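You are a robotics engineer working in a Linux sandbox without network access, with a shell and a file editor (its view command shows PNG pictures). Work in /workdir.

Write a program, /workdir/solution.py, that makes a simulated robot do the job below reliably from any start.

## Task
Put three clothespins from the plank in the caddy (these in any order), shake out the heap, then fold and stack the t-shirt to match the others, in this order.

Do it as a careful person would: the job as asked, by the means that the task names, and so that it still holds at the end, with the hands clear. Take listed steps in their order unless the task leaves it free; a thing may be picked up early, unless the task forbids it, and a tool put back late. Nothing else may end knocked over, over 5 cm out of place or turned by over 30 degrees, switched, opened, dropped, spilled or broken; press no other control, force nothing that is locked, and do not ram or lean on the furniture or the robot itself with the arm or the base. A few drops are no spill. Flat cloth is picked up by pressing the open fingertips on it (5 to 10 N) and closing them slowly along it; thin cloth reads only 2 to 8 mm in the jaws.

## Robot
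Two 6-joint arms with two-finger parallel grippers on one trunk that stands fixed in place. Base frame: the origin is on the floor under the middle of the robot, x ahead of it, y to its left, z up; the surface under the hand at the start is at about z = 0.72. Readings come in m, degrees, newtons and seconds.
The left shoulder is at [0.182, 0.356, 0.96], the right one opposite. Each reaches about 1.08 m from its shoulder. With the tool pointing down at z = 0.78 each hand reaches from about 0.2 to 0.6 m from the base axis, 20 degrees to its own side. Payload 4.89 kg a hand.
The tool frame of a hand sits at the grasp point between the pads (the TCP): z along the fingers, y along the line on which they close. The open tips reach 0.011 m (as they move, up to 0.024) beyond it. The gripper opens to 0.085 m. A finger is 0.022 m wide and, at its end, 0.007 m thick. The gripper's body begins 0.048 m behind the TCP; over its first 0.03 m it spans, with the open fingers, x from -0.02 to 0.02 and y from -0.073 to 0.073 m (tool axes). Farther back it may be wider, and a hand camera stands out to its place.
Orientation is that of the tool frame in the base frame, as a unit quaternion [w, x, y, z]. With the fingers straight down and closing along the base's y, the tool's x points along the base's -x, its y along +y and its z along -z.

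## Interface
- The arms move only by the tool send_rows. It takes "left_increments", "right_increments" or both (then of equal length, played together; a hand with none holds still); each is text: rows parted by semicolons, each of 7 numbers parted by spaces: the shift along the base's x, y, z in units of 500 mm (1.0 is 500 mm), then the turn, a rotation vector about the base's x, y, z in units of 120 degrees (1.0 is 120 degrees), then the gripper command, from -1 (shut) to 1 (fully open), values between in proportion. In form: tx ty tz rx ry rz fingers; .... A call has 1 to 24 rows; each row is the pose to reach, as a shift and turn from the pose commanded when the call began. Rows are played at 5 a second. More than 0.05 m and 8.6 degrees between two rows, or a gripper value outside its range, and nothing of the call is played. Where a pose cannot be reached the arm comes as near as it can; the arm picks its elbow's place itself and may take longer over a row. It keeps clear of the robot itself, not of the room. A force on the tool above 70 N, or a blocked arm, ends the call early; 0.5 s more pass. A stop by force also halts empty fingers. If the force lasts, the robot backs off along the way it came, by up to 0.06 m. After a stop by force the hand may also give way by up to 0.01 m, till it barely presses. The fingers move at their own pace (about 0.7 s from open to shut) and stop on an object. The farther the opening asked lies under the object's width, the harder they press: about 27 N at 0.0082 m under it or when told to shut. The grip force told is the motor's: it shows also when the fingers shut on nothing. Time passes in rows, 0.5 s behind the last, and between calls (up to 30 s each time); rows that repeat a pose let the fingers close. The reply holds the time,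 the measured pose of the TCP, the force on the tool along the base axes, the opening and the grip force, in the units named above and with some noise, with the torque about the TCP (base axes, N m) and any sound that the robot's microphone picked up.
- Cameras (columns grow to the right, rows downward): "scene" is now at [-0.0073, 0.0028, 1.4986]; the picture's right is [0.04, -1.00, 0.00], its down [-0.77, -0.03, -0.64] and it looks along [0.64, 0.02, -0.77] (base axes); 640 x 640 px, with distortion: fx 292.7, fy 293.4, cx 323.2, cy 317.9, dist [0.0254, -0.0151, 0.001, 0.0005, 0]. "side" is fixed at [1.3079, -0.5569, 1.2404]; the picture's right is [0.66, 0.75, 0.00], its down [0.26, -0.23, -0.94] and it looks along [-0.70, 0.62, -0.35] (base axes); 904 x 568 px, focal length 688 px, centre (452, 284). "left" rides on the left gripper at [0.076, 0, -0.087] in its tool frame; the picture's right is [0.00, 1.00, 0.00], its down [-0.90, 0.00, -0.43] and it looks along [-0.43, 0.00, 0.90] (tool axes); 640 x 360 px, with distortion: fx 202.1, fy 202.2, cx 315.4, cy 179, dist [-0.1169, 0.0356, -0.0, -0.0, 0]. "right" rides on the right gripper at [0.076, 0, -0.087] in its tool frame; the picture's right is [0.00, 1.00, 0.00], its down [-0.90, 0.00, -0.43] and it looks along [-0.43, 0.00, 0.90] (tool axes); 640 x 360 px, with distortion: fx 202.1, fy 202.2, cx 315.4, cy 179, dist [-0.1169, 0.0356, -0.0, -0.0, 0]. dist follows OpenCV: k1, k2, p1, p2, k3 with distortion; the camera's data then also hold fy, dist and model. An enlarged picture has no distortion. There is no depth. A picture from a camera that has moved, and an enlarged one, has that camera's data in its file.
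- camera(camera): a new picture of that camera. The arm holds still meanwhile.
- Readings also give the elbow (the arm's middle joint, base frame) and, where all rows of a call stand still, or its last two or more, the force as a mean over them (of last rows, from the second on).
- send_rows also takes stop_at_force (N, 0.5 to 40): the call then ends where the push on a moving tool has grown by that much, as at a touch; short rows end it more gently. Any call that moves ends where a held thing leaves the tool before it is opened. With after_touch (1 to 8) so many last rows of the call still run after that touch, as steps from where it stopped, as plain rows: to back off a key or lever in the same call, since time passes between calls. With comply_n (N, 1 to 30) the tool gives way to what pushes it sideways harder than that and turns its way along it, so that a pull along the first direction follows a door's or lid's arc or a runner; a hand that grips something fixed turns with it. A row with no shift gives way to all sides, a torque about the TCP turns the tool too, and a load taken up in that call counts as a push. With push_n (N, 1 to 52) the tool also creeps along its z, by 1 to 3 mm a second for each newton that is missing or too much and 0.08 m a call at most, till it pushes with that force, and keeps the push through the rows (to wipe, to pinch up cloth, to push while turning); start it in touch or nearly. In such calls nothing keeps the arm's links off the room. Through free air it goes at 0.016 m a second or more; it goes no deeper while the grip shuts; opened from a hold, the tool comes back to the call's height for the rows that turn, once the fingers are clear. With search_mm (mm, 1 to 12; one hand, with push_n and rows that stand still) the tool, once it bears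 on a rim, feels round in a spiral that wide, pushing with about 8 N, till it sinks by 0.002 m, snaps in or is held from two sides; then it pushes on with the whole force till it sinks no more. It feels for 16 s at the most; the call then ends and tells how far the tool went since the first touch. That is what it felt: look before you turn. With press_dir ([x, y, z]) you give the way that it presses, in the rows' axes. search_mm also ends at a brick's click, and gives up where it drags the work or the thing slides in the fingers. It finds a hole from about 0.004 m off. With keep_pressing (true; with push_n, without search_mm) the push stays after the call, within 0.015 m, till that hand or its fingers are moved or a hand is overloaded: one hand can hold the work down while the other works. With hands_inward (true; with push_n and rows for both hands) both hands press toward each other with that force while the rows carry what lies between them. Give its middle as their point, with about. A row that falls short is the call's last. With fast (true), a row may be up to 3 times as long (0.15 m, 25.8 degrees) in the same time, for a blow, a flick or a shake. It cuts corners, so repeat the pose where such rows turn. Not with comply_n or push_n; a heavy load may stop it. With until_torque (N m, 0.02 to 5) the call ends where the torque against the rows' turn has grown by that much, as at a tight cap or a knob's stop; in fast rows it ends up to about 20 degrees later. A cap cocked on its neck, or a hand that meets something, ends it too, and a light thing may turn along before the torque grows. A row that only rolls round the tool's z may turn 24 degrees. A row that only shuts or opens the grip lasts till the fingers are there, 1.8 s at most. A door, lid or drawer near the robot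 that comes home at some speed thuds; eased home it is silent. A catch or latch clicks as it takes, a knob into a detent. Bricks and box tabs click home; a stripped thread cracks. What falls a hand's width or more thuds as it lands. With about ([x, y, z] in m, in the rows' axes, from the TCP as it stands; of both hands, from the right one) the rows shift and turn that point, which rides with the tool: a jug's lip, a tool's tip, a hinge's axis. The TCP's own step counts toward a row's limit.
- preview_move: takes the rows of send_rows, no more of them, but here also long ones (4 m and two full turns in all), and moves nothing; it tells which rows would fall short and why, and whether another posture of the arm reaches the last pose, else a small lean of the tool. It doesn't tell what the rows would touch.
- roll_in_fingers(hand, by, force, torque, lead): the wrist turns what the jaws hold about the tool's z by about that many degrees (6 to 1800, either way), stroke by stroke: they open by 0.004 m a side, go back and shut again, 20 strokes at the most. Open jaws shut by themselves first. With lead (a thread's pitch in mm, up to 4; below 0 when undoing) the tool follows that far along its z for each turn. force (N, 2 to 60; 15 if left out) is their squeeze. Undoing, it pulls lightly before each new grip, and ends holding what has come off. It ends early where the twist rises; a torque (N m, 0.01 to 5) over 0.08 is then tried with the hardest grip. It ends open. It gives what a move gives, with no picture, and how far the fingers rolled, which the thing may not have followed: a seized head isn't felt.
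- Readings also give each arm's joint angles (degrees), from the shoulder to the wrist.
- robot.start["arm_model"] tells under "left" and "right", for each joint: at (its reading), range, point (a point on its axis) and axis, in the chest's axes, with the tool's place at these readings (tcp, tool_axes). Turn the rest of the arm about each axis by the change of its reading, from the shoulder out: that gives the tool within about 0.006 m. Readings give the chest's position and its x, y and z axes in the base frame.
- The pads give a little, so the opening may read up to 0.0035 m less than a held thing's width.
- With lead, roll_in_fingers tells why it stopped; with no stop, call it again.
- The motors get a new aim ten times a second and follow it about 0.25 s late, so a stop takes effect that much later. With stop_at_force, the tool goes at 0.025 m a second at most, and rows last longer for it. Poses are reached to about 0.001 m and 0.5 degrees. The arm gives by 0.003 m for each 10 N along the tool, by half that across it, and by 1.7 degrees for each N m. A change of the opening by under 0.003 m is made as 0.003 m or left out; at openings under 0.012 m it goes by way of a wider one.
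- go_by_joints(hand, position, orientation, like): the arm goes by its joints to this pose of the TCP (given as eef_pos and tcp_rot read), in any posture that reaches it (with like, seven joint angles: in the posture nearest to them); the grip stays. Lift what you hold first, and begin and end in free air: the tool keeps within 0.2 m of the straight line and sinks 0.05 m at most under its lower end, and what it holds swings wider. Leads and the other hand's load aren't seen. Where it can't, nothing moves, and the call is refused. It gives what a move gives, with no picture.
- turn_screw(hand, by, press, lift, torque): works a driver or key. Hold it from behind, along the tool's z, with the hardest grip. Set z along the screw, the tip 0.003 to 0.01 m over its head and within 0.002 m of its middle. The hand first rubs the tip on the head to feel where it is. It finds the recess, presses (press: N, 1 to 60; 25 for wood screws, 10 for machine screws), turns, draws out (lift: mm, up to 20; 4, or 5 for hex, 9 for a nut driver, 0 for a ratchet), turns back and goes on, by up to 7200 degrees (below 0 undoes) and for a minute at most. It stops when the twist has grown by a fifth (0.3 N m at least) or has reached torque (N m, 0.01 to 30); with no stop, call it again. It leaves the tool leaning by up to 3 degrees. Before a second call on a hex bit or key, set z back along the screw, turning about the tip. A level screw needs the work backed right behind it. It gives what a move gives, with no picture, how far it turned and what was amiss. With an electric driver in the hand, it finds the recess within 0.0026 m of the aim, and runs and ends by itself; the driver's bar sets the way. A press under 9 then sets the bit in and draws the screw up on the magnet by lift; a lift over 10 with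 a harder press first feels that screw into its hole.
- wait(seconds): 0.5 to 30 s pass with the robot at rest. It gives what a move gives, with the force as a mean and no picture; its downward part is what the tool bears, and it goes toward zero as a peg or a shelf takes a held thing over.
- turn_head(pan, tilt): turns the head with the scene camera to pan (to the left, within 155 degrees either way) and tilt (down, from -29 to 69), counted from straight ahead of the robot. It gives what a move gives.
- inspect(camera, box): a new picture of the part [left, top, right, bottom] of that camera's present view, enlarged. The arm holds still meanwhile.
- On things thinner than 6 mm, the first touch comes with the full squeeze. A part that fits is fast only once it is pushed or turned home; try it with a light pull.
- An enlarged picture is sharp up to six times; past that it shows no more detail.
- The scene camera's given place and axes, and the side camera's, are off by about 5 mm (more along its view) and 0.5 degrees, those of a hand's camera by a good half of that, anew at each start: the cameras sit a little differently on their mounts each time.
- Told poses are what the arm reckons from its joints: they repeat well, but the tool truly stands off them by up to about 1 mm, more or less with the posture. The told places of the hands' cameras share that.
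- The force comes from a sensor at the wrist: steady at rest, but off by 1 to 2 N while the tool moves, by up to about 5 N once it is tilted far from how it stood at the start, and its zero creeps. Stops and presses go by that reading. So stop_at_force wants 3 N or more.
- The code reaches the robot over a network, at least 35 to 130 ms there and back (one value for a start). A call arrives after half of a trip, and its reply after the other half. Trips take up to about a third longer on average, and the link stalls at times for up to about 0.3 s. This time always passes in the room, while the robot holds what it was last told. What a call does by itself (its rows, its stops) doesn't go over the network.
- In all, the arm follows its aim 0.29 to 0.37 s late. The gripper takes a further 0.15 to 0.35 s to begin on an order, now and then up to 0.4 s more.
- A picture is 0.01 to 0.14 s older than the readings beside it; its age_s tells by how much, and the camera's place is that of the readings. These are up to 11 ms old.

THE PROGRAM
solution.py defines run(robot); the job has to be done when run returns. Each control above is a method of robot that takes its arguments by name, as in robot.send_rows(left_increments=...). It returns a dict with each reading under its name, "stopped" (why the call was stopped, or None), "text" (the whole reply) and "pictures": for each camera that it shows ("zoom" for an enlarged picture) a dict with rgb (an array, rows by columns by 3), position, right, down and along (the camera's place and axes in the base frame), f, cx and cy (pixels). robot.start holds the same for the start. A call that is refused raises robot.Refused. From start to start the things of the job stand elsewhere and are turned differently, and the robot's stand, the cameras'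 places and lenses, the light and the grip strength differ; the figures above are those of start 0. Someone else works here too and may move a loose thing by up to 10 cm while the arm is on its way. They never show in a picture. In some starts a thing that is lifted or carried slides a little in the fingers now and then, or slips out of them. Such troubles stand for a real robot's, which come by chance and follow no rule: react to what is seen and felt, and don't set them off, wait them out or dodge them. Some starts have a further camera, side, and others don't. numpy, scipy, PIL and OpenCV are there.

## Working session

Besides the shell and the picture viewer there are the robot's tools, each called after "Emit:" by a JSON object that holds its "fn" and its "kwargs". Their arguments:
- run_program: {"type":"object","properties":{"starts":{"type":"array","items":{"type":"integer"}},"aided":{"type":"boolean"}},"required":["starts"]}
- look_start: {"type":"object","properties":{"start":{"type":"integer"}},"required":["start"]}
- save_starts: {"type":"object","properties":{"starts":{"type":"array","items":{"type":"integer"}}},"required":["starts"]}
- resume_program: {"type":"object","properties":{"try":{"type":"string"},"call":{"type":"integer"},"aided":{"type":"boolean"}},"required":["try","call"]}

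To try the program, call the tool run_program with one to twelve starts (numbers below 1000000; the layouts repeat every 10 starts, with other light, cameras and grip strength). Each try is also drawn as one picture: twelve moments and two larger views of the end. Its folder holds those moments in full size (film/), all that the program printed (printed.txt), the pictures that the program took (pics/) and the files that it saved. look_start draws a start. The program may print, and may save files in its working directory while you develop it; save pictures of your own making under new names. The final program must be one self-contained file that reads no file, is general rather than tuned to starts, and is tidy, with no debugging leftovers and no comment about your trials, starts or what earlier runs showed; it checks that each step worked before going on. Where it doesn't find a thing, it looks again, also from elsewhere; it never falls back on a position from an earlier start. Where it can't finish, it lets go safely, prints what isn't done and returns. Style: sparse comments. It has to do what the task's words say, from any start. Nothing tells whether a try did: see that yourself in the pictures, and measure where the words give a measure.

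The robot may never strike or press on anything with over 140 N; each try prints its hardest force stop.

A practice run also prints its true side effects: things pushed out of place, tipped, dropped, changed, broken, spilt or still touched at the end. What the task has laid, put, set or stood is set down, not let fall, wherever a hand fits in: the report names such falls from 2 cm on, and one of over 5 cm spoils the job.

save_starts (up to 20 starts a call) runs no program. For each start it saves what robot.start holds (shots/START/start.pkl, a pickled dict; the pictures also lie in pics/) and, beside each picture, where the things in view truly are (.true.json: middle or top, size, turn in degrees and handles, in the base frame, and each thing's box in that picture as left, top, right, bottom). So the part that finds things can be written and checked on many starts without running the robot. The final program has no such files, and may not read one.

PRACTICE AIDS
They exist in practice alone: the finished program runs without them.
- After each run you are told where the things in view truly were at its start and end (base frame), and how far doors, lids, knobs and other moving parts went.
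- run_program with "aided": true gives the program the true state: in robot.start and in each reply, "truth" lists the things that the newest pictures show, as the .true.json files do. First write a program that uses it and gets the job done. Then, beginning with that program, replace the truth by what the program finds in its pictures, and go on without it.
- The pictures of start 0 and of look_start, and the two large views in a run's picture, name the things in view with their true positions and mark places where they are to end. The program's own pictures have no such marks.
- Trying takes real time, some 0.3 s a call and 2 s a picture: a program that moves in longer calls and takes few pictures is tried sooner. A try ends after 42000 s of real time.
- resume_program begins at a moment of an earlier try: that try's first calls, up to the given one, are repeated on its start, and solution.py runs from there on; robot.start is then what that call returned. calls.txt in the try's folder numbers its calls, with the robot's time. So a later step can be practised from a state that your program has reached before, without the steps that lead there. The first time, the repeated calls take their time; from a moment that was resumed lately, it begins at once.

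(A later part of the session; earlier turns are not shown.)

```bash
cd /workdir && cat src/c_scene.py src/e_line.py
```

```text
TABLE = rectangle(0.83, 1.29)
PLANK, PLANK_Z = rectangle(0.32, 0.15), TABLE_Z + 0.014
PIN, PIN_HEIGHT = rectangle(0.08, 0.018), 0.016
CADDY, CADDY_Z = rectangle(0.135, 0.135), TABLE_Z + 0.045
PILE = mirrored([(-0.166, 0.04), (-0.178, 0.07), (-0.158, 0.095), (-0.146, 0.139), (0.176, 0.137)])
PILE_Z = TABLE_Z + 0.053
CLEAR_VIEW = [130, 0, 510, 212]


def seen_in(pictures, feature, z):
    return lambda grid: np.median([feature(grid.warp(picture, z)) for picture in pictures], 0)


def around(xy, size):
    return Box(xy, 0.0, 2 * size, 2 * size)


def find_table(pictures):
    def feature(grid):
        views = np.array([tableness(grid.warp(picture, TABLE_Z)) for picture in pictures])
        return np.nansum(views, 0) / np.maximum(np.isfinite(views).sum(0), 1)

    return find_shape(feature, TABLE, Box((0.68, 0), 0.0, 0.4, 1.2), np.arange(-8, 9, 2.0), 0.08, 0.005)


def find_pile(pictures, area, yaws=np.arange(-180, 180, 6.0), z=PILE_Z - 0.012):
    """The pile's frame points from the collar to the fold."""
    return find_shape(seen_in(pictures, redness, z), PILE, area, yaws)


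def find_plank(pictures, area):
    return find_shape(seen_in(pictures, yellowness, PLANK_Z), PLANK, area, np.arange(-90, 90, 6.0))


def find_caddy(pictures, area):
    return find_shape(seen_in(pictures, blueness, CADDY_Z), CADDY, area, np.arange(0, 90, 8.0), 0.02, 0.0015)


class Scene:
    """Where things are. The inner hand works at the pile's end of the table, the outer one at the heap's."""

    def __init__(self, rig):
        self.rig = rig
        for x, y, z in ((0.42, 0.3, 1.38), (0.5, 0.2, 1.3), (0.4, 0.45, 1.3)):
            rig.move({hand: to((x, y * SIDE[hand]), z, 0, (0, 0), OPEN) for hand in HANDS})
            pictures = [rig.picture(camera) for camera in (*HANDS, 'scene')]
            self.table, score = find_table(pictures)
            found = [find(pictures, self.table) for find in (find_pile, find_plank, find_caddy)]
            if min(score, *(score for _, score in found)) > 0.25:
                break
        else:
            raise Trouble('the table, pile, plank and caddy are not all in sight')
        self.pile, self.plank, self.caddy = (box for box, _ in found)
        self.inner = 'left' if self.pile.centre[1] > self.table.centre[1] else 'right'
        self.outer, self.side = OTHER[self.inner], -SIDE[self.inner]
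        self.near = self.table.centre[0] - self.table.length / 2
        self.end = self.table.centre[1] + self.side * self.table.width / 2
        self.bench = Box(self.table.at(0, -self.side * (self.table.width / 2 + 0.53)), self.table.yaw, 2.0, 1.0)
        self.board = self.pile
        self.clear([self.outer])
        self.see_pile(np.arange(-180, 180, 6.0))
        self.board = Box(self.pile.at(-0.008), self.pile.yaw, 0.37, 0.3)

    def rest(self, hand):
        return to((0.45, 0.55 * SIDE[hand]), 1.25, 0, (0, 0), OPEN)

    def clear(self, hands):
        """Takes these hands up and back to their sides."""
        self.rig.move({hand: to(z=max(self.rig.pose[hand][2], 0.9)) for hand in hands}, {hand: self.rest(hand) for hand in hands})

    def hover(self, hand, xy, height, yaw=None, gap=OPEN):
        """A pose from which the hand's camera has xy in the clear middle of its view."""
        yaw = heading(xy - AXIS[hand]) if yaw is None else yaw
        spot = xy + (0.05 - 0.1 * height) * toward(yaw)
        spot = AXIS[hand] + unit(spot - AXIS[hand]) * np.clip(reach(hand, spot), 0.3, 0.98)
        return to(spot, TABLE_Z + height, yaw, (0, 0), gap)

    def look(self, hand, xy, height, yaw=None, gap=OPEN, box=None):
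        self.rig.move(*self.rig.travel(hand, self.hover(hand, xy, height, yaw, gap)))
        return self.rig.picture(hand, box)

    def locate(self, name, find, height, least, **view):
        """Looks down on a thing; where it is not right below, looks from higher up and then again from close."""
        xy, up = getattr(self, name).centre, 0
        for attempt in range(7):
            picture = self.look(self.inner, xy, height + up, **view)
            box, score = find([picture], around(xy, 0.13 + up))
            if score > least and not up and norm(box.centre - xy) < 0.05:
                setattr(self, name, box)
                return box
            up = 0 if score > 0.6 * least and (up or score > least) else 0.12 + 0.03 * attempt
            xy = xy if up else box.centre
        raise Trouble('the %s is not in sight' % name)

    def see_pile(self, turns=np.arange(-36, 37, 6.0), z=PILE_Z - 0.012):
        yaw = self.pile.yaw
        return self.locate('pile', lambda pictures, area: find_pile(pictures, area, yaw + turns, z), 0.44, 0.5)

    def see_caddy(self, **view):
        return self.locate('caddy', find_caddy, 0.2, 0.5, **view)

    def clash(self, hand, poses, **heights):
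        """Cost of poses for the arm's reach, its wrist's turn and its nearness to things."""
        balls, twist = skeleton(hand, poses)
        balls = balls[..., 9:, :]
        gaps = [norm(balls[..., :2] - MAST) - 0.08 - balls[..., 3]]
        tops = {'table': TABLE_Z, 'plank': PLANK_Z, 'pile': PILE_Z, 'caddy': CADDY_Z, 'bench': 1.02} | heights
        for name, top in tops.items():
            gaps.append(np.hypot(over(getattr(self, name).distance(balls[..., :2])), over(balls[..., 2] - top)) - balls[..., 3])
        return (strain(hand, poses[..., :3], poses[..., 4:6]) + 10 * over(np.abs(twist) - 160) + 0.03 * np.abs(twist)
                + 4000 * over(0.012 - np.min(gaps, (0, -1))) + 3000 * over(0.28 - reach(hand, poses[..., :2])))


# Pairs of points by which the shirt is held, in its own frame.
SHOULDERS = [((-0.1, 0.17), (-0.1, -0.17))]
HEM = [((0.46, 0.23), (0.46, -0.23))]
FLANKS = [((0.46, s * 0.23), (0.08, s * 0.29)) for s in (1, -1)]
WAIST = [((FOLD, 0.22), (FOLD, -0.22))]
CREASES = [((-0.05, s * CREASE), (FOLD - 0.025, s * CREASE)) for s in (1, -1)]
PITCHES = np.array([0.0, 10, 19, 27, 34, -10, -20, -30, -40])

# How far short of their end and how high the hands are while they lay one side under and the chest over it.
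DRAPE = [(-0.025, 0.56), (0.215, 0.336), (0.305, 0.306), (0.275, 0.3), (0.0, 0.022)]


def both_ways(pairs):
    return [np.array(pair)[::order] for pair in pairs for order in (1, -1)]


def line_through(left, right):
    """The line from the right hand to the left one."""
    return Box((left + right) / 2, wrap(heading(left - right) - 90) + 90, norm(left - right))


def held_line(frame, pair):
    return line_through(frame.at(*pair[0]), frame.at(*pair[1]))


def body_side(pair):
    """The side of the hands' line on which the shirt's chest lies."""
    return np.sign(line_through(*pair).local(0)[1])


def tips_of(line, back=0.0):
    return {hand: line.at(SIDE[hand] * line.length / 2, back) for hand in HANDS}


def awkward(line, limit, back=0.0):
    """Cost of having the hands at a line's ends: too far out, too close in, or one in the other arm's way."""
    tips, cost, gaps, crossed = tips_of(line, back), 0, [], True
    for hand, tip in tips.items():
        span = reach(hand, tip)
        ahead, aside = np.moveaxis(Box(tip, heading(tip - AXIS[hand])).local(tips[OTHER[hand]]), -1, 0)
        gaps.append(np.hypot(over(ahead), aside))
        crossed = crossed & (SIDE[hand] * aside > 0)
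        cost = cost + over(span - limit) + 8 * over(span - limit - 0.04) + 5 * over(0.36 - span) + 5 * over(0.28 - tip[..., 0])
    gap = np.minimum(*gaps) * np.where(crossed, -1, 1)
    return cost + 0.25 * over(0.18 - gap) + 5 * over(0.125 - gap)


def drape_cost(pile, pair):
    line = held_line(Box(pile.at(-0.011), pile.yaw), pair)
    return awkward(line, 0.965) + awkward(line, 1.02, 0.3 * body_side(pair))


def stop(line, z, back=0.0, pace=CARRY, roll=0.0):
    return np.array([*line.at(0, back), line.yaw, line.length, z, roll, pace])


def in_steps(stops, longest=0.3):
    """Adds stops where the line turns or goes far, so that the hands keep their distance."""
    steps = [stops[0]]
    for a, b in zip(stops, stops[1:]):
        count = int(max(abs(b[2] - a[2]) / 12, norm((b - a)[[0, 1, 4]]) / longest)) + 1
        steps += [np.append((a + (b - a) * k / count)[:6], b[6]) for k in range(1, count + 1)]
    return np.array(steps)


def lifting(line, first):
    """The stops from a line on the table up to the height of the first stop of a lay."""
    return [stop(line, TABLE_Z), stop(line, TABLE_Z + 0.06, pace=0.03), stop(Box(line.centre, line.yaw, first[3]), first[4] - 0.06)]


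def drape(pile, pair):
    line, side = held_line(Box(pile.at(-0.013), pile.yaw), pair * [1, 0.131 / CREASE]), body_side(pair)
    line.length += 0.015
    stops = [stop(line, PILE_Z - 0.005 + z, side * back, 0.04, 22 * side * (back == 0)) for back, z in DRAPE]
    return [stop(line, PILE_Z + 0.62, side * DRAPE[0][0])] + stops


def poses_at(hand, stops, pitch, flip):
    line, facing = Box(stops[:, :2], stops[:, 2], stops[:, 3]), -90 - 90 * SIDE[hand]
    tilt = pitch * toward(line.yaw + facing) + stops[:, 5:6] * line.across
    return to(tips_of(line)[hand], stops[:, 4], line.yaw + facing + flip, tilt)


def effort_of(scene, stops, flips=None):
    """How hard these stops and the way out are for the arms, and the lean and turn of each hand with which they are easiest."""
    stops, costs, balls, styles = in_steps([*stops, stops[-1]], 0.17), [], [], []
    for hand in HANDS:
        style = np.stack(combinations(PITCHES, [flips[hand]] if flips else (0, 180 * SIDE[hand])), -1)
        wanted = np.array([poses_at(hand, stops, *each) for each in style])
        wanted[:, -1, :3] += 0.06 * UP - 0.05 * finger_axis(wanted[:, -1, 4:6])
        poses = within_reach(hand, wanted.reshape(-1, 7), 2.5).reshape(wanted.shape)
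        forced = norm(poses[..., 4:6] - wanted[..., 4:6])
        cost = scene.clash(hand, poses).max(1) + np.abs(style) @ (0.4, 0.03) + 0.3 * forced.mean(1)
        cost += 12 * (forced * (stops[:, 4] < PLANK_Z + 0.001)).max(1)
        best = np.argsort(cost)[:12]
        costs.append(cost[best])
        styles.append(style[best])
        balls.append(skeleton(hand, poses[best])[0])
    gap = np.array([apart(left, balls[1]).min(1) for left in balls[0]])
    cost = costs[0][:, None] + costs[1] + 1000 * over(0.06 - gap) + 8000 * over(0.025 - gap)
    best = np.unravel_index(cost.argmin(), cost.shape)
    return cost.min(), {hand: style[index] for hand, style, index in zip(HANDS, styles, best)}


def varied(cost, boxes, count, shift, turn):
    """Indices of the cheapest boxes that lie this far, or are turned this much, from each other."""
    for _ in range(count):
        best = cost.argmin()
        yield best
        cost = np.where(norm(boxes.centre - boxes.centre[best]) / shift + np.abs(boxes.yaw - boxes.yaw[best]) / turn < 1, np.inf, cost)


class Hands:
    """Takes cloth up, and moves both hands as the ends of one line so that the cloth between them stays spread."""

    def __init__(self, rig, scene):
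        self.rig, self.scene = rig, scene
        self.style, self.depth = dict.fromkeys(HANDS, (0.0, 0.0)), 0.002

    def line(self):
        return line_through(*(self.rig.pose[hand][:2] for hand in HANDS))

    def flip(self, hand):
        """By how much the hand is turned from facing the other one, in half turns."""
        return 180 * np.round((self.rig.pose[hand][3] - self.line().yaw + 90 + 90 * SIDE[hand]) / 180)

    def legs(self, *stops):
        stops = in_steps([stop(self.line(), min(self.rig.pose[hand][2] for hand in HANDS)), *stops])[1:]
        poses = [poses_at(hand, stops, *self.style[hand]) for hand in HANDS]
        return [{'left': left, 'right': right, 'pace': pace} for left, right, pace in zip(*poses, stops[:, 6])]

    def level(self, xy):
        return PLANK_Z if self.scene.plank.distance(xy) < 0.028 else TABLE_Z

    def pinch(self, poses, jaw, *before, sweep=0.0):
        """Presses the open fingertips on the cloth and shuts them along it; tells whether every hand has some."""
        def leg(up, shut, **options):
            return {hand: to(pose[:2] + shut * sweep, self.level(pose[:2]) - self.depth + 0.011 * sine(norm(pose[4:6])) + up,
                             pose[3], pose[4:6], (1 - shut) * jaw) for hand, pose in poses.items()} | options

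        self.rig.move(*before, leg(0.09, 0), leg(0.045, 0), leg(0.018, 0), leg(0.006, 0), leg(0, 0, rows=2),
                      leg(0, 0.35), leg(0, 0.7), leg(0.001, 1 - 0.01 / jaw), leg(0.001, 1, rows=2))
        held = all(self.rig.holds(hand) for hand in poses)
        self.depth = 0.002 if held else min(self.depth + 0.0012, 0.0045)
        return held

    def pinch_line(self, place, jaw):
        poses = {hand: poses_at(hand, place[None], *self.style[hand])[0] for hand in HANDS}
        if not self.pinch(poses, jaw, *self.legs(np.append(place[:4], (TABLE_Z + 0.12, 0, TRAVEL)))):
            self.rig.move(*self.withdraw(HANDS, jaw))
            raise Trouble('the fingers get no hold of the cloth')

    def pinch_tip(self, hand, tip, way, jaw, slack):
        """The hand follows the closing, so that the finger on the cloth stands still."""
        rig, xy = self.rig, tip + (jaw / 2 - 0.007) * way
        flip, turn, pitch = combinations((90, -90), np.arange(-slack, slack + 1, 5), PITCHES)
        yaw = natural_yaw(hand, heading(way) + flip + turn, xy)
        poses = to(xy, self.level(xy), yaw, pitch[:, None] * toward(yaw))
        gap = apart(skeleton(hand, poses)[0], skeleton(OTHER[hand], rig.sent[OTHER[hand]])[0])
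        cost = self.scene.clash(hand, poses) + 0.7 * np.abs(turn) + np.abs(pitch) + 0.1 * np.abs(yaw - rig.pose[hand][3])
        cost += 4000 * over(0.04 - gap)
        if cost.min() > 300:
            raise Trouble('the cloth is out of reach')
        pose = poses[cost.argmin()]
        closing = toward(pose[3] + 90)
        return self.pinch({hand: pose}, jaw, sweep=closing * np.sign(closing @ way) * (jaw / 2 - 0.003))

    def withdraw(self, hands, gap=0.03):
        """The legs that open these hands and draw the fingers out of the cloth."""
        back = {hand: self.rig.pose[hand][:3] - 0.05 * finger_axis(self.rig.sent[hand][4:6]) for hand in hands}
        return [{hand: to(gap=gap) for hand in hands}, {hand: to(xyz[:2], xyz[2]) for hand, xyz in back.items()} | {'pace': FINE},
                {hand: to(z=xyz[2] + 0.06) for hand, xyz in back.items()}]

    def shake(self, hands, z, stroke=0.08):
        """The legs of two sharp strokes down from z and back."""
        return [{hand: to(z=z - down) for hand in hands} for down in (stroke, 0, stroke, 0, 0)]

    def tauten(self, line, z, most):
        """Draws the hands apart until the cloth between them is just taut; gives that line."""
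        def tension():
            return (self.rig.force('right') - self.rig.force('left'))[:2] @ line.along / 2

        self.style = {hand: (0, self.flip(hand)) for hand in HANDS}
        slack, step, line = tension(), 0.05, Box(line.centre, line.yaw, line.length)
        while line.length < most:
            line.length, step = line.length + step, 0.03
            self.rig.move(*self.legs(stop(line, z), stop(line, z)))
            pull = tension() - slack
            if pull > 1.2:
                line.length -= min(over(pull - 2.5) / 150, 0.04)
                break
        return line
```

```bash
cd /workdir && cat src/f_pile.py src/z_run.py src/z_dbg.py src/x_debug.py dbg.sh mk.sh
```

```text
def stray(centre, yaw, aim):
    """About how far the pile's corners are from where they should be."""
    return np.hypot(norm(centre - aim.centre), 0.25 * np.radians(wrap(yaw - aim.yaw)))


def slide(centre, yaw, contact, way, step, share):
    """The pile's pose after a point of it is moved by a step; share is how freely it turns."""
    arm = Box(0, yaw).at(contact[..., 0], contact[..., 1])
    yaw = yaw + np.degrees(share * step * dot(left_of(arm), way) / (0.03 + dot(arm, arm)))
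    return centre + arm + step * way - Box(0, yaw).at(contact[..., 0], contact[..., 1]), yaw


class Pile:
    """Draws the pile to where both hands reach it, and pushes it home again."""

    def __init__(self, rig, scene):
        self.rig, self.scene, self.hand = rig, scene, scene.inner
        self.home, self.drawn = scene.pile, False
        self.work = self.work_place()

    def effort(self, pile):
        """How hard it is to lay the shirt on the pile there, mainly from its easier side."""
        pairs = sorted(both_ways(CREASES), key=lambda pair: drape_cost(pile, pair))[:2]
        easier, harder = sorted(effort_of(self.scene, drape(pile, pair))[0] for pair in pairs)
        return easier + 0.15 * min(harder, 250)

    def work_place(self):
        """A near place at which both hands reach the pile, and where its board or the plank still bears it."""
        scene, home = self.scene, self.home
        x, y, turn = combinations(np.arange(-0.4, 0.4, 0.02), np.arange(0, 0.5, 0.02), np.arange(-90, 91, 5))
        piles = Box(home.centre + np.stack([x, scene.side * y], -1), home.yaw + turn, home.length, home.width)
        overhang = np.minimum(scene.board.distance(piles.centre), scene.plank.distance(piles.centre))
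        cost = 100 * np.hypot(x, y) + 100 * y + 0.3 * np.abs(turn) + 300 * over(overhang + 0.01)
        cost += 1000 * over(scene.table.distance(piles.rim()).max(0) + 0.005)
        rough = cost + 1000 * np.min([drape_cost(piles, pair) for pair in both_ways(CREASES)], 0)
        places = [(cost[i], Box(piles.centre[i], piles.yaw[i], home.length, home.width)) for i in varied(rough, piles, 30, 0.065, 16)]
        return min(places, key=lambda place: place[0] + self.effort(place[1]))[1]

    def best_stroke(self, aim, contacts, ways, share, longest):
        """Of strokes given in the pile's frame, the one to begin with so that two of them come nearest the aim."""
        pile, scene = self.scene.pile, self.scene
        step = (stray(pile.centre, pile.yaw, aim) + 0.04) / 12

        def play(centre, yaw):
            centre, yaw = centre[..., None, :] + 0 * contacts, yaw[..., None] + 0 * ways
            way, point = toward(yaw + ways), Box(centre, yaw).at(*contacts.T)
            cost, states = 0, []
            for count in range(1, 13):
                centre, yaw = slide(centre, yaw, contacts, way, step, share)
                for finger in (point - 0.04 * way, point + count * step * way):
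                    span, outward = reach(self.hand, finger), dot(way, unit(finger - AXIS[self.hand]))
                    cost = np.maximum(cost, 3 * (over(span - 0.99 - 0.07 * np.minimum(outward, 0.3)) + over(0.29 - span)
                                                 + over(0.1 - scene.bench.distance(finger)) + over(0.05 - scene.caddy.distance(finger))))
                cost = np.maximum(cost, over(scene.table.distance(centre) + 0.15))
                states.append((centre, yaw, cost))
            return (np.array(part) for part in zip(*states))

        centres, yaws, costs = play(pile.centre, np.array(pile.yaw))
        first = stray(centres, yaws, aim)
        later_centres, later_yaws, later_costs = play(centres, yaws)
        second = (stray(later_centres, later_yaws, aim) + later_costs).min((0, -1))
        total = costs + 0.25 * first + 0.75 * np.minimum(first, second + 0.004)
        count, best = np.unravel_index(total.argmin(), total.shape)
        if total.min() > stray(pile.centre, pile.yaw, aim) - 0.003:
            return None
        count = min(count, max(int(longest / step) - 1, 0))
        expected = Box(centres[count, best], yaws[count, best], pile.length, pile.width)
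        return pile.at(*contacts[best]), pile.yaw + ways[best], (count + 1) * step, expected

    def draw_out(self):
        """Slides the pile by pressing on its top."""
        rig, scene, hand, aim = self.rig, self.scene, self.hand, self.work
        ahead, aside, ways = combinations((-0.11, 0, 0.12), (-0.09, 0, 0.09), np.arange(0, 360, 20))
        for attempt in range(11):
            pile = scene.see_pile()
            there = stray(pile.centre, pile.yaw, aim) < 0.05 and self.effort(pile) < self.effort(aim) + 15 + 3 * attempt
            stroke = not there and attempt < 10 and self.best_stroke(aim, np.stack([ahead, aside], -1), ways, 0.7, 0.25)
            if not stroke:
                break
            xy, way, length, expected = stroke
            rig.move(*rig.travel(hand, to(xy, PILE_Z + 0.02, heading(xy - AXIS[hand]), (0, 0), 0)))
            if rig.move({hand: to(z=PILE_Z - 0.03), 'pace': 0.008}, touch=4):
                rig.move({hand: to(), 'rows': 4}, {hand: to(xy + length * toward(way)), 'pace': 0.014}, press=9)
                scene.pile = expected
        if self.effort(pile) > 180:
            raise Trouble('the pile does not come within reach of both hands')
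        self.drawn = True

    def push_home(self, z):
        """Slides the pile by pushing at the edges of its lowest shirt, which leaves the one on top alone."""
        rig, scene, hand = self.rig, self.scene, self.hand
        edges = [((a, s * 0.139), -90 * s) for a in (-0.12, -0.06, 0, 0.07, 0.14) for s in (1, -1)]
        edges += [((a, b), way) for a, way in ((-0.16, 0), (0.178, 180)) for b in (-0.11, -0.05, 0, 0.05, 0.11)]
        contacts = np.repeat([contact for contact, _ in edges], 3, 0)
        ways = np.array([way + turn for _, way in edges for turn in (-20, 0, 20)], float)
        for attempt in range(17):
            pile = scene.see_pile(z=z)
            there = stray(pile.centre, pile.yaw, self.home) < 0.01 + 0.0005 * attempt
            stroke = not there and attempt < 16 and self.best_stroke(self.home, contacts, ways, 1.25, 0.14)
            if not stroke:
                break
            xy, way, length, expected = stroke
            path = xy + np.append(np.arange(-0.045, length - 0.014, 0.012), length - 0.01)[:, None] * toward(way)
            room = np.minimum(scene.plank.distance(path), scene.board.distance(path))
            height = np.interp(room, (0.03, 0.05), (PLANK_Z, TABLE_Z)) + 0.007
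            poses = to(path[0], height[0], natural_yaw(hand, way + np.array([0, 180]), path[0]), 22 * toward(way), 0)
            pose = poses[scene.clash(hand, poses).argmin()]
            rig.move(*rig.travel(hand, to(pose[:2], PILE_Z + 0.03, pose[3], pose[4:6], 0), PILE_Z + 0.09))
            if not rig.move({hand: pose, 'pace': 0.01}, touch=4):
                rig.move(*({hand: to(point, level)} for point, level in zip(path[1:], height[1:])), {hand: to()},
                         {hand: to(path[-1] - 0.025 * toward(way), PLANK_Z + 0.012), 'pace': FINE}, {hand: to(z=PILE_Z + 0.09), 'pace': LAY})
                scene.pile = expected
        if stray(pile.centre, pile.yaw, self.home) > 0.035:
            raise Trouble('the pile is not back in its place')
def attempt(undone, what, step):
    try:
        step()
        return True
    except Trouble as trouble:
        undone.append('%s (%s)' % (what, trouble))
        return False


def do_job(rig, undone):
    scene = Scene(rig)
    pins, pile, caddy_home = Pins(rig, scene), Pile(rig, scene), scene.caddy.centre

    def clear_pins():
        pins.search(0)
        pins.move_caddy(pins.parking_place(pile.work), 0.03)
        pins.gather()

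    def return_caddy():
        pins.move_caddy(caddy_home, 0.008)
        if stacked:
            pins.gather(pins.count())

    stacked = attempt(undone, 'the clothespins, and so the shirt', clear_pins) \
        and attempt(undone, 'folding and stacking the shirt', Shirt(rig, scene, pile).do)
    attempt(undone, 'putting the pile back', lambda: pile.push_home(PILE_Z - (0.003 if stacked else 0.012)))
    attempt(undone, 'putting the caddy back', return_caddy)
    scene.clear(HANDS)


def run(robot):
    undone = []
    attempt(undone, 'the job', lambda: do_job(Rig(robot), undone))
    print('Not done: ' + '; '.join(undone) if undone else 'The pins are in the caddy and the shirt is on its pile.')
CAP=190
_run=run
def run(robot):
    robot=Timed(robot); st={'tag':'','t0':None,'spent':0}
    trace_fn('find_table','find_plank','find_pins','fit_pin')
    trace(Scene,'see_pile','see_caddy')
    trace(Pins,'search','count','grip_for','pick','place','move_caddy','parking_place')
    trace(Pile,'work_place','best_stroke','draw_out','push_home')
    trace(Cloth,'pose'); trace(Hands,'pinch_line','pinch_tip','tauten')
    trace(Shirt,'overview','see','hang_up','open_diagonal','shake_out','spread','fold_across','half_frame','stack','put_down','advance','do')
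    def hook(cls,n,pre=None,post=None):
        f=getattr(cls,n)
        def g(s,*a,**k):
            if pre: pre(s,*a)
            o=f(s,*a,**k)
            if post: post(s,o,*a)
            return o
        setattr(cls,n,g)
    for n in ('hang_up','open_diagonal','spread','fold_across','stack'): hook(Shirt,n,(lambda n:lambda s,*a:st.update(tag=n))(n))
    def cap(s,first):
        if first: st['t0']=robot.t
        if robot.t-st['t0']>CAP: raise Cap
    hook(Shirt,'advance',cap)
    hook(Pile,'draw_out',lambda s:st.update(t1=robot.t),lambda s,o:st.update(t0=st['t0']+robot.t-st['t1']))
    hook(Shirt,'stretch_out',post=lambda s,o,*a:snap_hands(s.rig,'stretch'))
    hook(Shirt,'lay',lambda s,*a:st.update(lay=0),lambda s,o,*a:(log('lay',o,show(s.hands.style),s.spot),st.pop('lay')))
    hook(Hands,'withdraw',post=lambda s,o,*a:st.update(out=st['tag']=='stack'))
    _legs,_move=Hands.legs,Rig.move
    def legs(s,*stops):
        L=_legs(s,*stops)
        if 'lay' in st and len(stops)>=5:
            log('stops',*(show(x) for x in stops)); S=in_steps([stop(s.line(),min(s.rig.pose[h][2] for h in HANDS)),*stops])[1:]
            for j in ((0,2,3,4,5) if st['tag']=='stack' else (0,2)):
                i=[i for i in range(len(S)) if np.allclose(S[i],stops[j])][0]; L[i]['snap']='%s%d'%(st['tag'],j)
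        return L
    def move(s,*L,**k):
        part=[]
        for leg in L:
            part.append(leg)
            if 'snap' in leg: _move(s,*part,**k); part=[]; snap_hands(s,leg['snap'])
        return _move(s,*part,**k) if part else False
    Hands.legs,Rig.move=legs,move
    def shots(s,z):
        p=s.scene.pile; P=[[*q,z] for q in Box(p.centre,p.yaw,.5,.45).rim() for z in(.72,.82)]; snap(s.rig,'pile',P)
    hook(Pile,'push_home',shots,lambda s,o,z:shots(s,z))
    try: _run(robot)
    except Cap: print('Not done: out of time')
    except Exception as e: log(traceback.format_exc()); print(repr(e))
    print('time',robot.t,'calls',robot.n)
import time, pickle, traceback
def log(*a):
    with open('log.txt','a') as f: print(*a,file=f)
np.set_printoptions(precision=3,suppress=True,linewidth=200)
def show(x):
    if isinstance(x,Box): return 'Box(%s %.1f %.3f %.3f)'%(x.centre,x.yaw,x.length,x.width) if np.ndim(x.yaw)==0 else 'Boxes'
    if isinstance(x,(tuple,list)): return '('+', '.join(show(y) for y in x[:5])+')'
    if isinstance(x,dict): return '{'+', '.join('%s: %s'%(k,show(v)) for k,v in x.items())+'}' if 'rgb' not in x else 'pic'
    if isinstance(x,np.ndarray): return str(x).replace('\n','') if x.size<16 else 'arr%s'%(x.shape,)
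    if isinstance(x,float): return '%.3f'%x
    if isinstance(x,Cloth): return 'Cloth(%s area %.3f chest %s)'%(x.points.mean(0),len(x.points)*9e-6,show(x.chest))
    if callable(x) or isinstance(x,(Grid,Scene)): return '_'
    return str(x)
class Timed:
    def __init__(s,r): s.r=r; s.start=r.start; s.Refused=r.Refused; s.t=r.start.get('time_s',0); s.n=0; s.truth=r.start.get('truth',[]); s.k=0; s.pics=0
    def __getattr__(s,k):
        def f(**kw):
            t=time.time(); o=getattr(s.r,k)(**kw); s.n+=1
            T=o.get('time_s',s.t); x=''
            if k in('camera','inspect'):
                s.truth=o.get('truth',[]); x=kw['camera']
            if k=='send_rows':
                n=max(len(v.split(';')) for q,v in kw.items() if q.endswith('increments'))
                x='rows %d '%n+' '.join('%s %s F%s g%.4f/%.0f'%(h[0],np.array(o[h+'_eef_pos']),np.array(o[h+'_force']),o[h+'_finger_gap'],o[h+'_gripper_force']) for h in HANDS if h+'_increments' in kw)
                if o['stopped']: x+=' STOP '+o['stopped']
                tx=o.get('text','')
                for l in tx.split('\n'):
                    if any(w in l for w in('short','sound','heard','slow','nearest')): x+=' | '+l[:200]
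            log('  [%d %s w%.0f t%.1f+%.1f] %s'%(s.n,k[:4],time.time()-t,s.t,T-s.t,x)); s.t=T
            return o
        return f
def truth(r,*names):
    for t in r.truth:
        if any(n in t['name'] for n in names): log('   truth',t['name'],t.get('centre'),t.get('yaw'),t.get('size',''))
def snap(rig,tag,pts,cams=('side','scene')):
    r=rig.robot; r.k+=1
    for cam in cams:
        c=r.start['pictures'].get(cam)
        if c is None: continue
        uv=project(c,np.array(pts,float)); h,w=c['rgb'].shape[:2]
        lo=np.clip(uv.min(0)-5,0,[w-20,h-20]); hi=np.clip(uv.max(0)+5,lo+20,[w,h])
        z=r.inspect(camera=cam,box=[int(lo[0]),int(lo[1]),int(hi[0]),int(hi[1])])['pictures']['zoom']
        cv2.imwrite('d%02d_%s_%s.jpg'%(r.k,tag,cam),z['rgb'][...,::-1])
    log('snap',r.k,tag)
def snap_hands(rig,tag,m=.16,**k):
    P=[rig.pose[h][:3] for h in HANDS]; snap(rig,tag,[[p[0]+a,p[1]+b,z] for p in P for a in(-m,m) for b in(-m,m) for z in (.72,p[2]+.05)],**k)
class Cap(Exception): pass
def trace(cls,*names,tell=()):
    for n in names:
        def mk(n,f):
            def g(self,*a,**k):
                log('>',n,show(a),show(k) if k else '')
                try: o=f(self,*a,**k)
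                except Trouble as e: log('!',n,e); raise
                if o is not None: log('<',n,show(o))
                if tell: truth(self.rig.robot,*tell)
                return o
            return g
        setattr(cls,n,mk(n,getattr(cls,n)))
def trace_fn(*names):
    for n in names:
        def mk(n,f):
            def g(*a,**k):
                o=f(*a,**k); log('=',n,show(o)); return o
            return g
        globals()[n]=mk(n,globals()[n])
def ticket():
    import os
    for i in range(99):
        try: os.mkdir('/tmp/ticket/%d'%i); return i
        except FileExistsError: pass
#!/bin/bash
/workdir/mk.sh a_rig.py b_see.py c_scene.py d_pins.py e_line.py f_pile.py g_shirt.py z_run.py x_debug.py ${1:-z_dbg.py}
#!/bin/bash
cd /workdir/src; cat "$@" > ../solution.py
```

```bash
cd /workdir && cat src/g_shirt.py
```

```text
class Shirt:
    """Shakes the heap out, folds the hem half under, and then the sides as it lays the shirt on the pile."""

    def __init__(self, rig, scene, pile):
        self.rig, self.scene, self.pile, self.hands = rig, scene, pile, Hands(rig, scene)
        self.grid = Grid(scene.table, 0.003, 0.01)
        self.spot = self.middle

    @property
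    def limit(self):
        """The y at which the free part of the table begins."""
        scene = self.scene
        return scene.side * max((scene.side * thing.rim()[:, 1]).max() for thing in (scene.caddy, scene.plank, scene.pile))

    @property
    def middle(self):
        return np.array([self.scene.near + 0.4, (self.scene.end + self.limit) / 2])

    def see(self, pictures, z=TABLE_Z + 0.006):
        return Cloth(self.grid, pictures, z, self.scene.pile.distance(self.grid.xy) > 0.04)

    def overview(self, *before):
        """Both hands look down on the shirt, each from its own side."""
        poses = {}
        for hand, xy in tips_of(Box(self.spot, 90, 0.38)).items():
            xy = AXIS[hand] + unit(xy - AXIS[hand]) * np.clip(reach(hand, xy), 0.35, 0.86)
            poses[hand] = to(xy, TABLE_Z + 0.42, -90 * SIDE[hand], (0, 0), OPEN)
        self.rig.move(*before, poses)
        cloth = self.see([self.rig.picture(hand) for hand in HANDS])
        self.spot = cloth.points.mean(0)
        return cloth

    def take_tip(self, hand, view, score, jaw=0.046, thickest=0.009, z=TABLE_Z + 0.006):
        """Pinches the tip of the cloth that scores highest, with a new look after a miss."""
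        for attempt in range(3):
            cloth = self.see([self.scene.look(hand, *view)], z)
            scores = score(cloth.points) - 5 * over(self.scene.table.distance(cloth.points) + 0.02)
            if self.hands.pinch_tip(hand, *cloth.tip(scores), jaw, 45) and (attempt or self.rig.gap(hand) < thickest):
                return cloth
            self.rig.move(*self.hands.withdraw([hand], jaw))
        raise Trouble('the fingers get no hold of the cloth')

    def hang_up(self):
        """The outer hand lifts the heap by a corner, shakes it and trails it; the inner one takes the lowest tip."""
        rig, scene, hand = self.rig, self.scene, self.scene.outer
        scene.clear([scene.inner])
        self.take_tip(hand, (self.spot, 0.42), lambda xy: norm(xy - xy.mean(0)) - 3 * over(reach(hand, xy) - 0.93),
                      0.06, OPEN, TABLE_Z + 0.015)
        top = np.array([scene.near + 0.14, self.limit + scene.side * 0.16])
        top[0] = max(top[0], AXIS[hand][0] + np.sqrt(over(0.5 ** 2 - (top[1] - AXIS[hand][1]) ** 2)))
        way = unit(np.array([scene.near + 0.66, scene.end - scene.side * 0.1]) - top)
        start, yaw = rig.pose[hand][:2], rig.nearest_yaw(hand, heading(top - AXIS[hand]), top)
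        rig.move({hand: to(z=TABLE_Z + 0.06), 'pace': 0.03}, {hand: to(start + 0.3 * (top - start), 1.15), 'pace': CARRY},
                 {hand: to(top, 1.6, yaw, 45 * arm_plane(hand, top))}, *self.hands.shake([hand], 1.6))
        rig.move({hand: to(top + 0.1 * way, 1.49), 'pace': CARRY}, {hand: to(top + 0.35 * way, 1.31), 'pace': CARRY},
                 {hand: to(top + 0.58 * way, 1.2, tilt=20 * way), 'pace': CARRY})
        tip = top + 0.1 * way
        self.take_tip(scene.inner, (tip, 0.25, rig.nearest_yaw(scene.inner, heading(way) + 90, tip)), lambda xy: -(xy @ way))

    def stretch_out(self, lifted, line, z, most):
        """Brings both hands up to a line, and shakes the shirt between them before and after pulling it taut."""
        rig, hands = self.rig, self.hands
        rig.move({lifted: to(z=TABLE_Z + 0.06), 'pace': 0.03},
                 {hand: to(xy, z, rig.nearest_yaw(hand, line.yaw, xy), (0, 0)) for hand, xy in tips_of(line).items()},
                 *hands.shake(HANDS, z))
        return hands.tauten(line, z, most)

    def span(self):
        return norm(self.rig.pose['left'][:3] - self.rig.pose['right'][:3])

    def open_diagonal(self):
        """Lays the shirt down between the two corners, and trades one for the corner that trails; tells if the print is up."""
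        rig, scene, hands = self.rig, self.scene, self.hands
        line = Box(self.middle + [0.05, scene.side * 0.03], 90, min(self.span(), 0.66))
        line = self.stretch_out(scene.inner, line, 1.36, 0.76)
        low = hands.legs(stop(line, 1.24, -0.17), stop(Box(line.centre, 90, line.length - 0.02), TABLE_Z + 0.04, 0.37, 0.06))
        low[-1][scene.inner][2] += 0.1
        rig.move(*hands.shake(HANDS, 1.36)[:-1], *low)
        rig.move(*hands.withdraw([scene.outer], 0.05))
        cloth = self.take_tip(scene.outer, (line.at(0, 0.08), 0.4, 0), lambda xy: xy @ toward(-12 * scene.side))
        return bool(cloth.chest)

    def shake_out(self):
        """Ends with the shirt laid flat from a hem corner in the inner hand and a sleeve in the outer one."""
        scene = self.scene
        self.hang_up()
        side = 1 if self.open_diagonal() else -1
        line = self.stretch_out(scene.outer, Box(self.middle, 90, self.span() - 0.04), 1.4, 0.68)
        pair, = [pair for pair in both_ways(FLANKS) if pair[HANDS.index(scene.inner), 0] > FOLD and body_side(pair) == side]
        plans = self.plans(line, pair, SHIRT, line.length, self.places(SHIRT), 10)
        if not self.lay([(cost, [stop(line, 1.4)], stops, frame) for cost, stops, frame in plans], SHIRT):
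            raise Trouble('the arms have no room to lay the shirt down')

    def grip_cost(self, line):
        scene, cost = self.scene, awkward(line, 0.87)
        for xy in tips_of(line).values():
            cost = cost + 5 * over(scene.table.distance(xy) + 0.04) + 3 * over(0.05 - np.abs(scene.plank.distance(xy)))
            cost = cost + 3 * over(0.1 - scene.pile.distance(xy)) + 3 * over(0.08 - scene.caddy.distance(xy))
        return cost

    def stack_cost(self, frame, pair, pile):
        line = held_line(frame, pair)
        return self.grip_cost(line) + drape_cost(pile, pair) + 0.001 * np.abs(line.yaw - held_line(pile, pair).yaw)

    def places(self, shape):
        """Frames in which the shape lies on the free table and can be taken for the next fold, and their costs."""
        scene = self.scene
        x, y, yaw = combinations(np.arange(-0.27, 0.28, 0.03), np.arange(-0.54, 0.55, 0.03), np.arange(0, 360, 7.5))
        frames = Box(scene.table.at(x, y), yaw)
        if shape is HALF:
            cost = np.min([self.stack_cost(frames, pair, self.pile.work) for pair in both_ways(CREASES)], 0)
        else:
            cost = np.min([self.grip_cost(held_line(frames, pair)) for pair in both_ways(WAIST)], 0)
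        best = np.argsort(cost + over(scene.table.distance(frames.at(*shape.T[..., None])) + 0.015).mean(0))[:5000]
        cells = square_cells(0.5, 0.09).reshape(-1, 2)
        cells = np.vstack([shape, cells[inward(shape, cells) > 0]])
        frames = Box(frames.centre[best], yaw[best])
        points = frames.at(*cells.T[..., None])
        each = over(scene.table.distance(points) + 0.015) + 0.01 * (scene.plank.distance(points) < 0.01)
        for thing in (scene.caddy, scene.pile, self.pile.work if shape is HALF else scene.board):
            each += 2 * over(0.06 - thing.distance(points))
        return frames, cost[best] + np.where(np.abs(cells[:, 1]) > 0.25, 0.4, 1) @ each

    @staticmethod
    def plans(start, pair, shape, span, places, count):
        """Different ways to lay the shape down from this hold: the cost, the stops and its frame."""
        frames, cost = places
        side, drop = body_side(pair), np.abs(line_through(*pair).local(shape)[:, 1]).max()
        lines = held_line(frames, pair)
        lines.length = span
        halfway = Box((start.centre + lines.at(0, 0.8 * side * drop)) / 2, (start.yaw + lines.yaw) / 2, span)
        cost = cost + awkward(lines, 0.94) + awkward(lines, 1.0, 0.8 * side * drop) + awkward(halfway, 0.97)
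        cost += 0.0003 * np.abs(lines.yaw - start.yaw) + 0.2 * awkward(lines, 1.0, side * (drop + 0.06))
        for best in varied(cost, lines, count, 0.08, 16):
            line, backs = Box(lines.centre[best], lines.yaw[best], span), np.linspace(0.6 * drop, drop + 0.06, 14)
            high, low = (side * backs[(awkward(line, limit, side * backs) - 0.5 * backs).argmin()] for limit in (0.89, 0.97))
            yield cost[best], [stop(line, TABLE_Z + drop + 0.13, high), stop(line, TABLE_Z + drop + 0.02, low),
                               stop(line, TABLE_Z + 0.76 * drop, 0.8 * side * drop, LAY),
                               stop(line, TABLE_Z + 0.025, 0, LAY, 15 * side)], Box(frames.centre[best], frames.yaw[best])

    def next_effort(self, frame, shape):
        """How hard it will be to take the shape up from there for its next fold."""
        efforts = [300]
        for pair in both_ways(CREASES if shape is HALF else WAIST):
            line = held_line(frame, pair)
            stops = drape(self.pile.work, pair) if shape is HALF else [stop(line, 1.2)]
            if self.grip_cost(line) < 0.45:
                efforts.append(effort_of(self.scene, lifting(line, stops[0]) + stops)[0])
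        return min(efforts)

    def lay(self, plans, shape=None, jaw=None):
        """Takes the shirt up unless it is held, shakes it and lays it down by the best plan; False if the arms fit none."""
        rig, hands, best = self.rig, self.hands, (np.inf,)
        for cost, lift, stops, frame in sorted(plans, key=lambda plan: plan[0])[:14]:
            if cost + 0.03 < best[0]:
                effort, style = effort_of(self.scene, lift + stops, None if jaw else {hand: hands.flip(hand) for hand in HANDS})
                if effort < 160:
                    cost += (effort + (0 if shape is None else self.next_effort(frame, shape))) / 1000
                    best = min(best, (cost, lift, stops, frame, style), key=lambda plan: plan[0])
        if best[0] == np.inf:
            return False
        _, lift, stops, frame, hands.style = best
        if jaw:
            hands.pinch_line(lift[0], jaw)
        rig.move(*hands.legs(*lift[1:], stops[0]), *hands.shake(HANDS, stops[0][4], 0.06))
        if not all(rig.holds(hand) for hand in HANDS):
            raise Trouble('the shirt has slipped')
        rig.move(*hands.legs(*stops, stops[-1]))
        rig.move(*hands.withdraw(HANDS))
        self.spot = frame.at(0.13 if shape is SHIRT else 0.02)
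        return True

    def lay_anew(self, holds, shape, jaw):
        """Lays the shape out by the best of these (line, pair, span, cost) holds."""
        places, plans = self.places(shape), []
        for line, pair, span, extra in holds:
            if self.grip_cost(line) < 0.45:
                plans += [(cost + extra + self.grip_cost(line), lifting(line, stops[0]), stops, frame)
                          for cost, stops, frame in self.plans(line, pair, shape, span, places, 8)]
        return self.lay(plans, shape, jaw)

    def spread(self, cloth, frame, shape):
        """Takes the open shirt by two corners and lays it out again, with the print up."""
        holds = []
        for pair in both_ways(SHOULDERS + (HEM + FLANKS if shape is SHIRT else [])):
            points = np.array([cloth.inset(frame.at(*point)) for point in pair])
            line, missed = line_through(*points), norm(frame.local(points) - pair).sum()
            span = np.clip(norm(pair[0] - pair[1]) - 0.01, line.length + 0.01, line.length + 0.06)
            holds.append((line, frame.local(points) * [1, 1 if cloth.chest else -1], span, missed))
        return self.lay_anew(holds, SHIRT, 0.046)

    def fold_across(self, cloth, frame):
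        """Lifts the flat shirt by its waist, and lays it down with the hem half underneath."""
        low, high = cloth.ends(frame, 1, FOLD)
        if min(-low, high) < 0.195 or max(-low, high) > 0.28:
            return False
        pairs = both_ways([((FOLD, min(high, 0.245) - 0.02), (FOLD, max(low, -0.245) + 0.02))])
        return self.lay_anew([(held_line(frame, pair), pair, 0.465, 0) for pair in pairs], HALF, 0.06)

    def half_frame(self, cloth, frame):
        """The frame of the half-folded shirt, set by its fold; None unless that lies square and in its place."""
        folds = np.array([cloth.ends(frame, 0, aside)[1] for aside in (-0.13, 0, 0.13)])
        necks = np.array([cloth.ends(frame, 0, aside)[0] for aside in (-0.073, 0.073)])
        low, high = cloth.ends(frame, 1, 0.14)
        if np.ptp(folds) > 0.03 or abs(folds.mean() - necks.mean() - 0.365) > 0.02 or min(-low, high) < 0.2:
            return None
        return Box(frame.at(folds.mean() - FOLD), frame.yaw - 0.6 * np.degrees((folds[2] - folds[0]) / 0.26))

    def stack(self, frame):
        """Lifts the shirt along one crease, and lays it on the pile with both sides underneath."""
        pile, plans = self.scene.pile, []
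        for pair in both_ways(CREASES):
            stops = drape(pile, pair)
            plans.append((self.stack_cost(frame, pair, pile), lifting(held_line(frame, pair), stops[0]), stops, pile))
        return self.lay(plans, jaw=0.065)

    def put_down(self):
        """After a mishap: lays what still hangs in a hand on the free table, and lifts both hands clear."""
        rig, scene = self.rig, self.scene
        holders = [hand for hand in (scene.outer, scene.inner) if rig.holds(hand)][:1]
        free = [hand for hand in HANDS if hand not in holders]
        rig.move(*self.hands.withdraw(free, OPEN))
        scene.clear(free)
        for hand in holders:
            xy = AXIS[hand] + unit(self.middle - AXIS[hand]) * min(reach(hand, self.middle), 0.88)
            rig.move({hand: to(z=1.55), 'pace': CARRY}, {hand: to(xy), 'pace': CARRY},
                     {hand: to(z=TABLE_Z + 0.1, tilt=(0, 0)), 'pace': 0.06})
            rig.move(*self.hands.withdraw([hand], OPEN))
        self.spot = self.middle if holders else self.spot

    def advance(self, first):
        """Looks at the shirt and does the step that its state calls for; tells whether it now lies on the pile."""
        cloth = self.overview()
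        frame, shape, fit = cloth.pose()
        if fit > 0.68 and not first:
            half = cloth.chest and shape is HALF and self.half_frame(cloth, frame)
            if half and not self.pile.drawn:
                self.scene.clear([self.scene.outer])
                self.pile.draw_out()
                return False
            if half and self.stack(half):
                return True
            if cloth.chest and shape is SHIRT and fit > 0.76 and self.fold_across(cloth, frame):
                return False
            if self.spread(cloth, frame, shape):
                return False
        self.shake_out()
        return False

    def do(self):
        for step in range(14):
            try:
                if self.advance(step == 0):
                    return self.scene.clear([self.scene.outer])
            except Trouble:
                self.put_down()
        raise Trouble('the shirt does not come to lie as it should')
```

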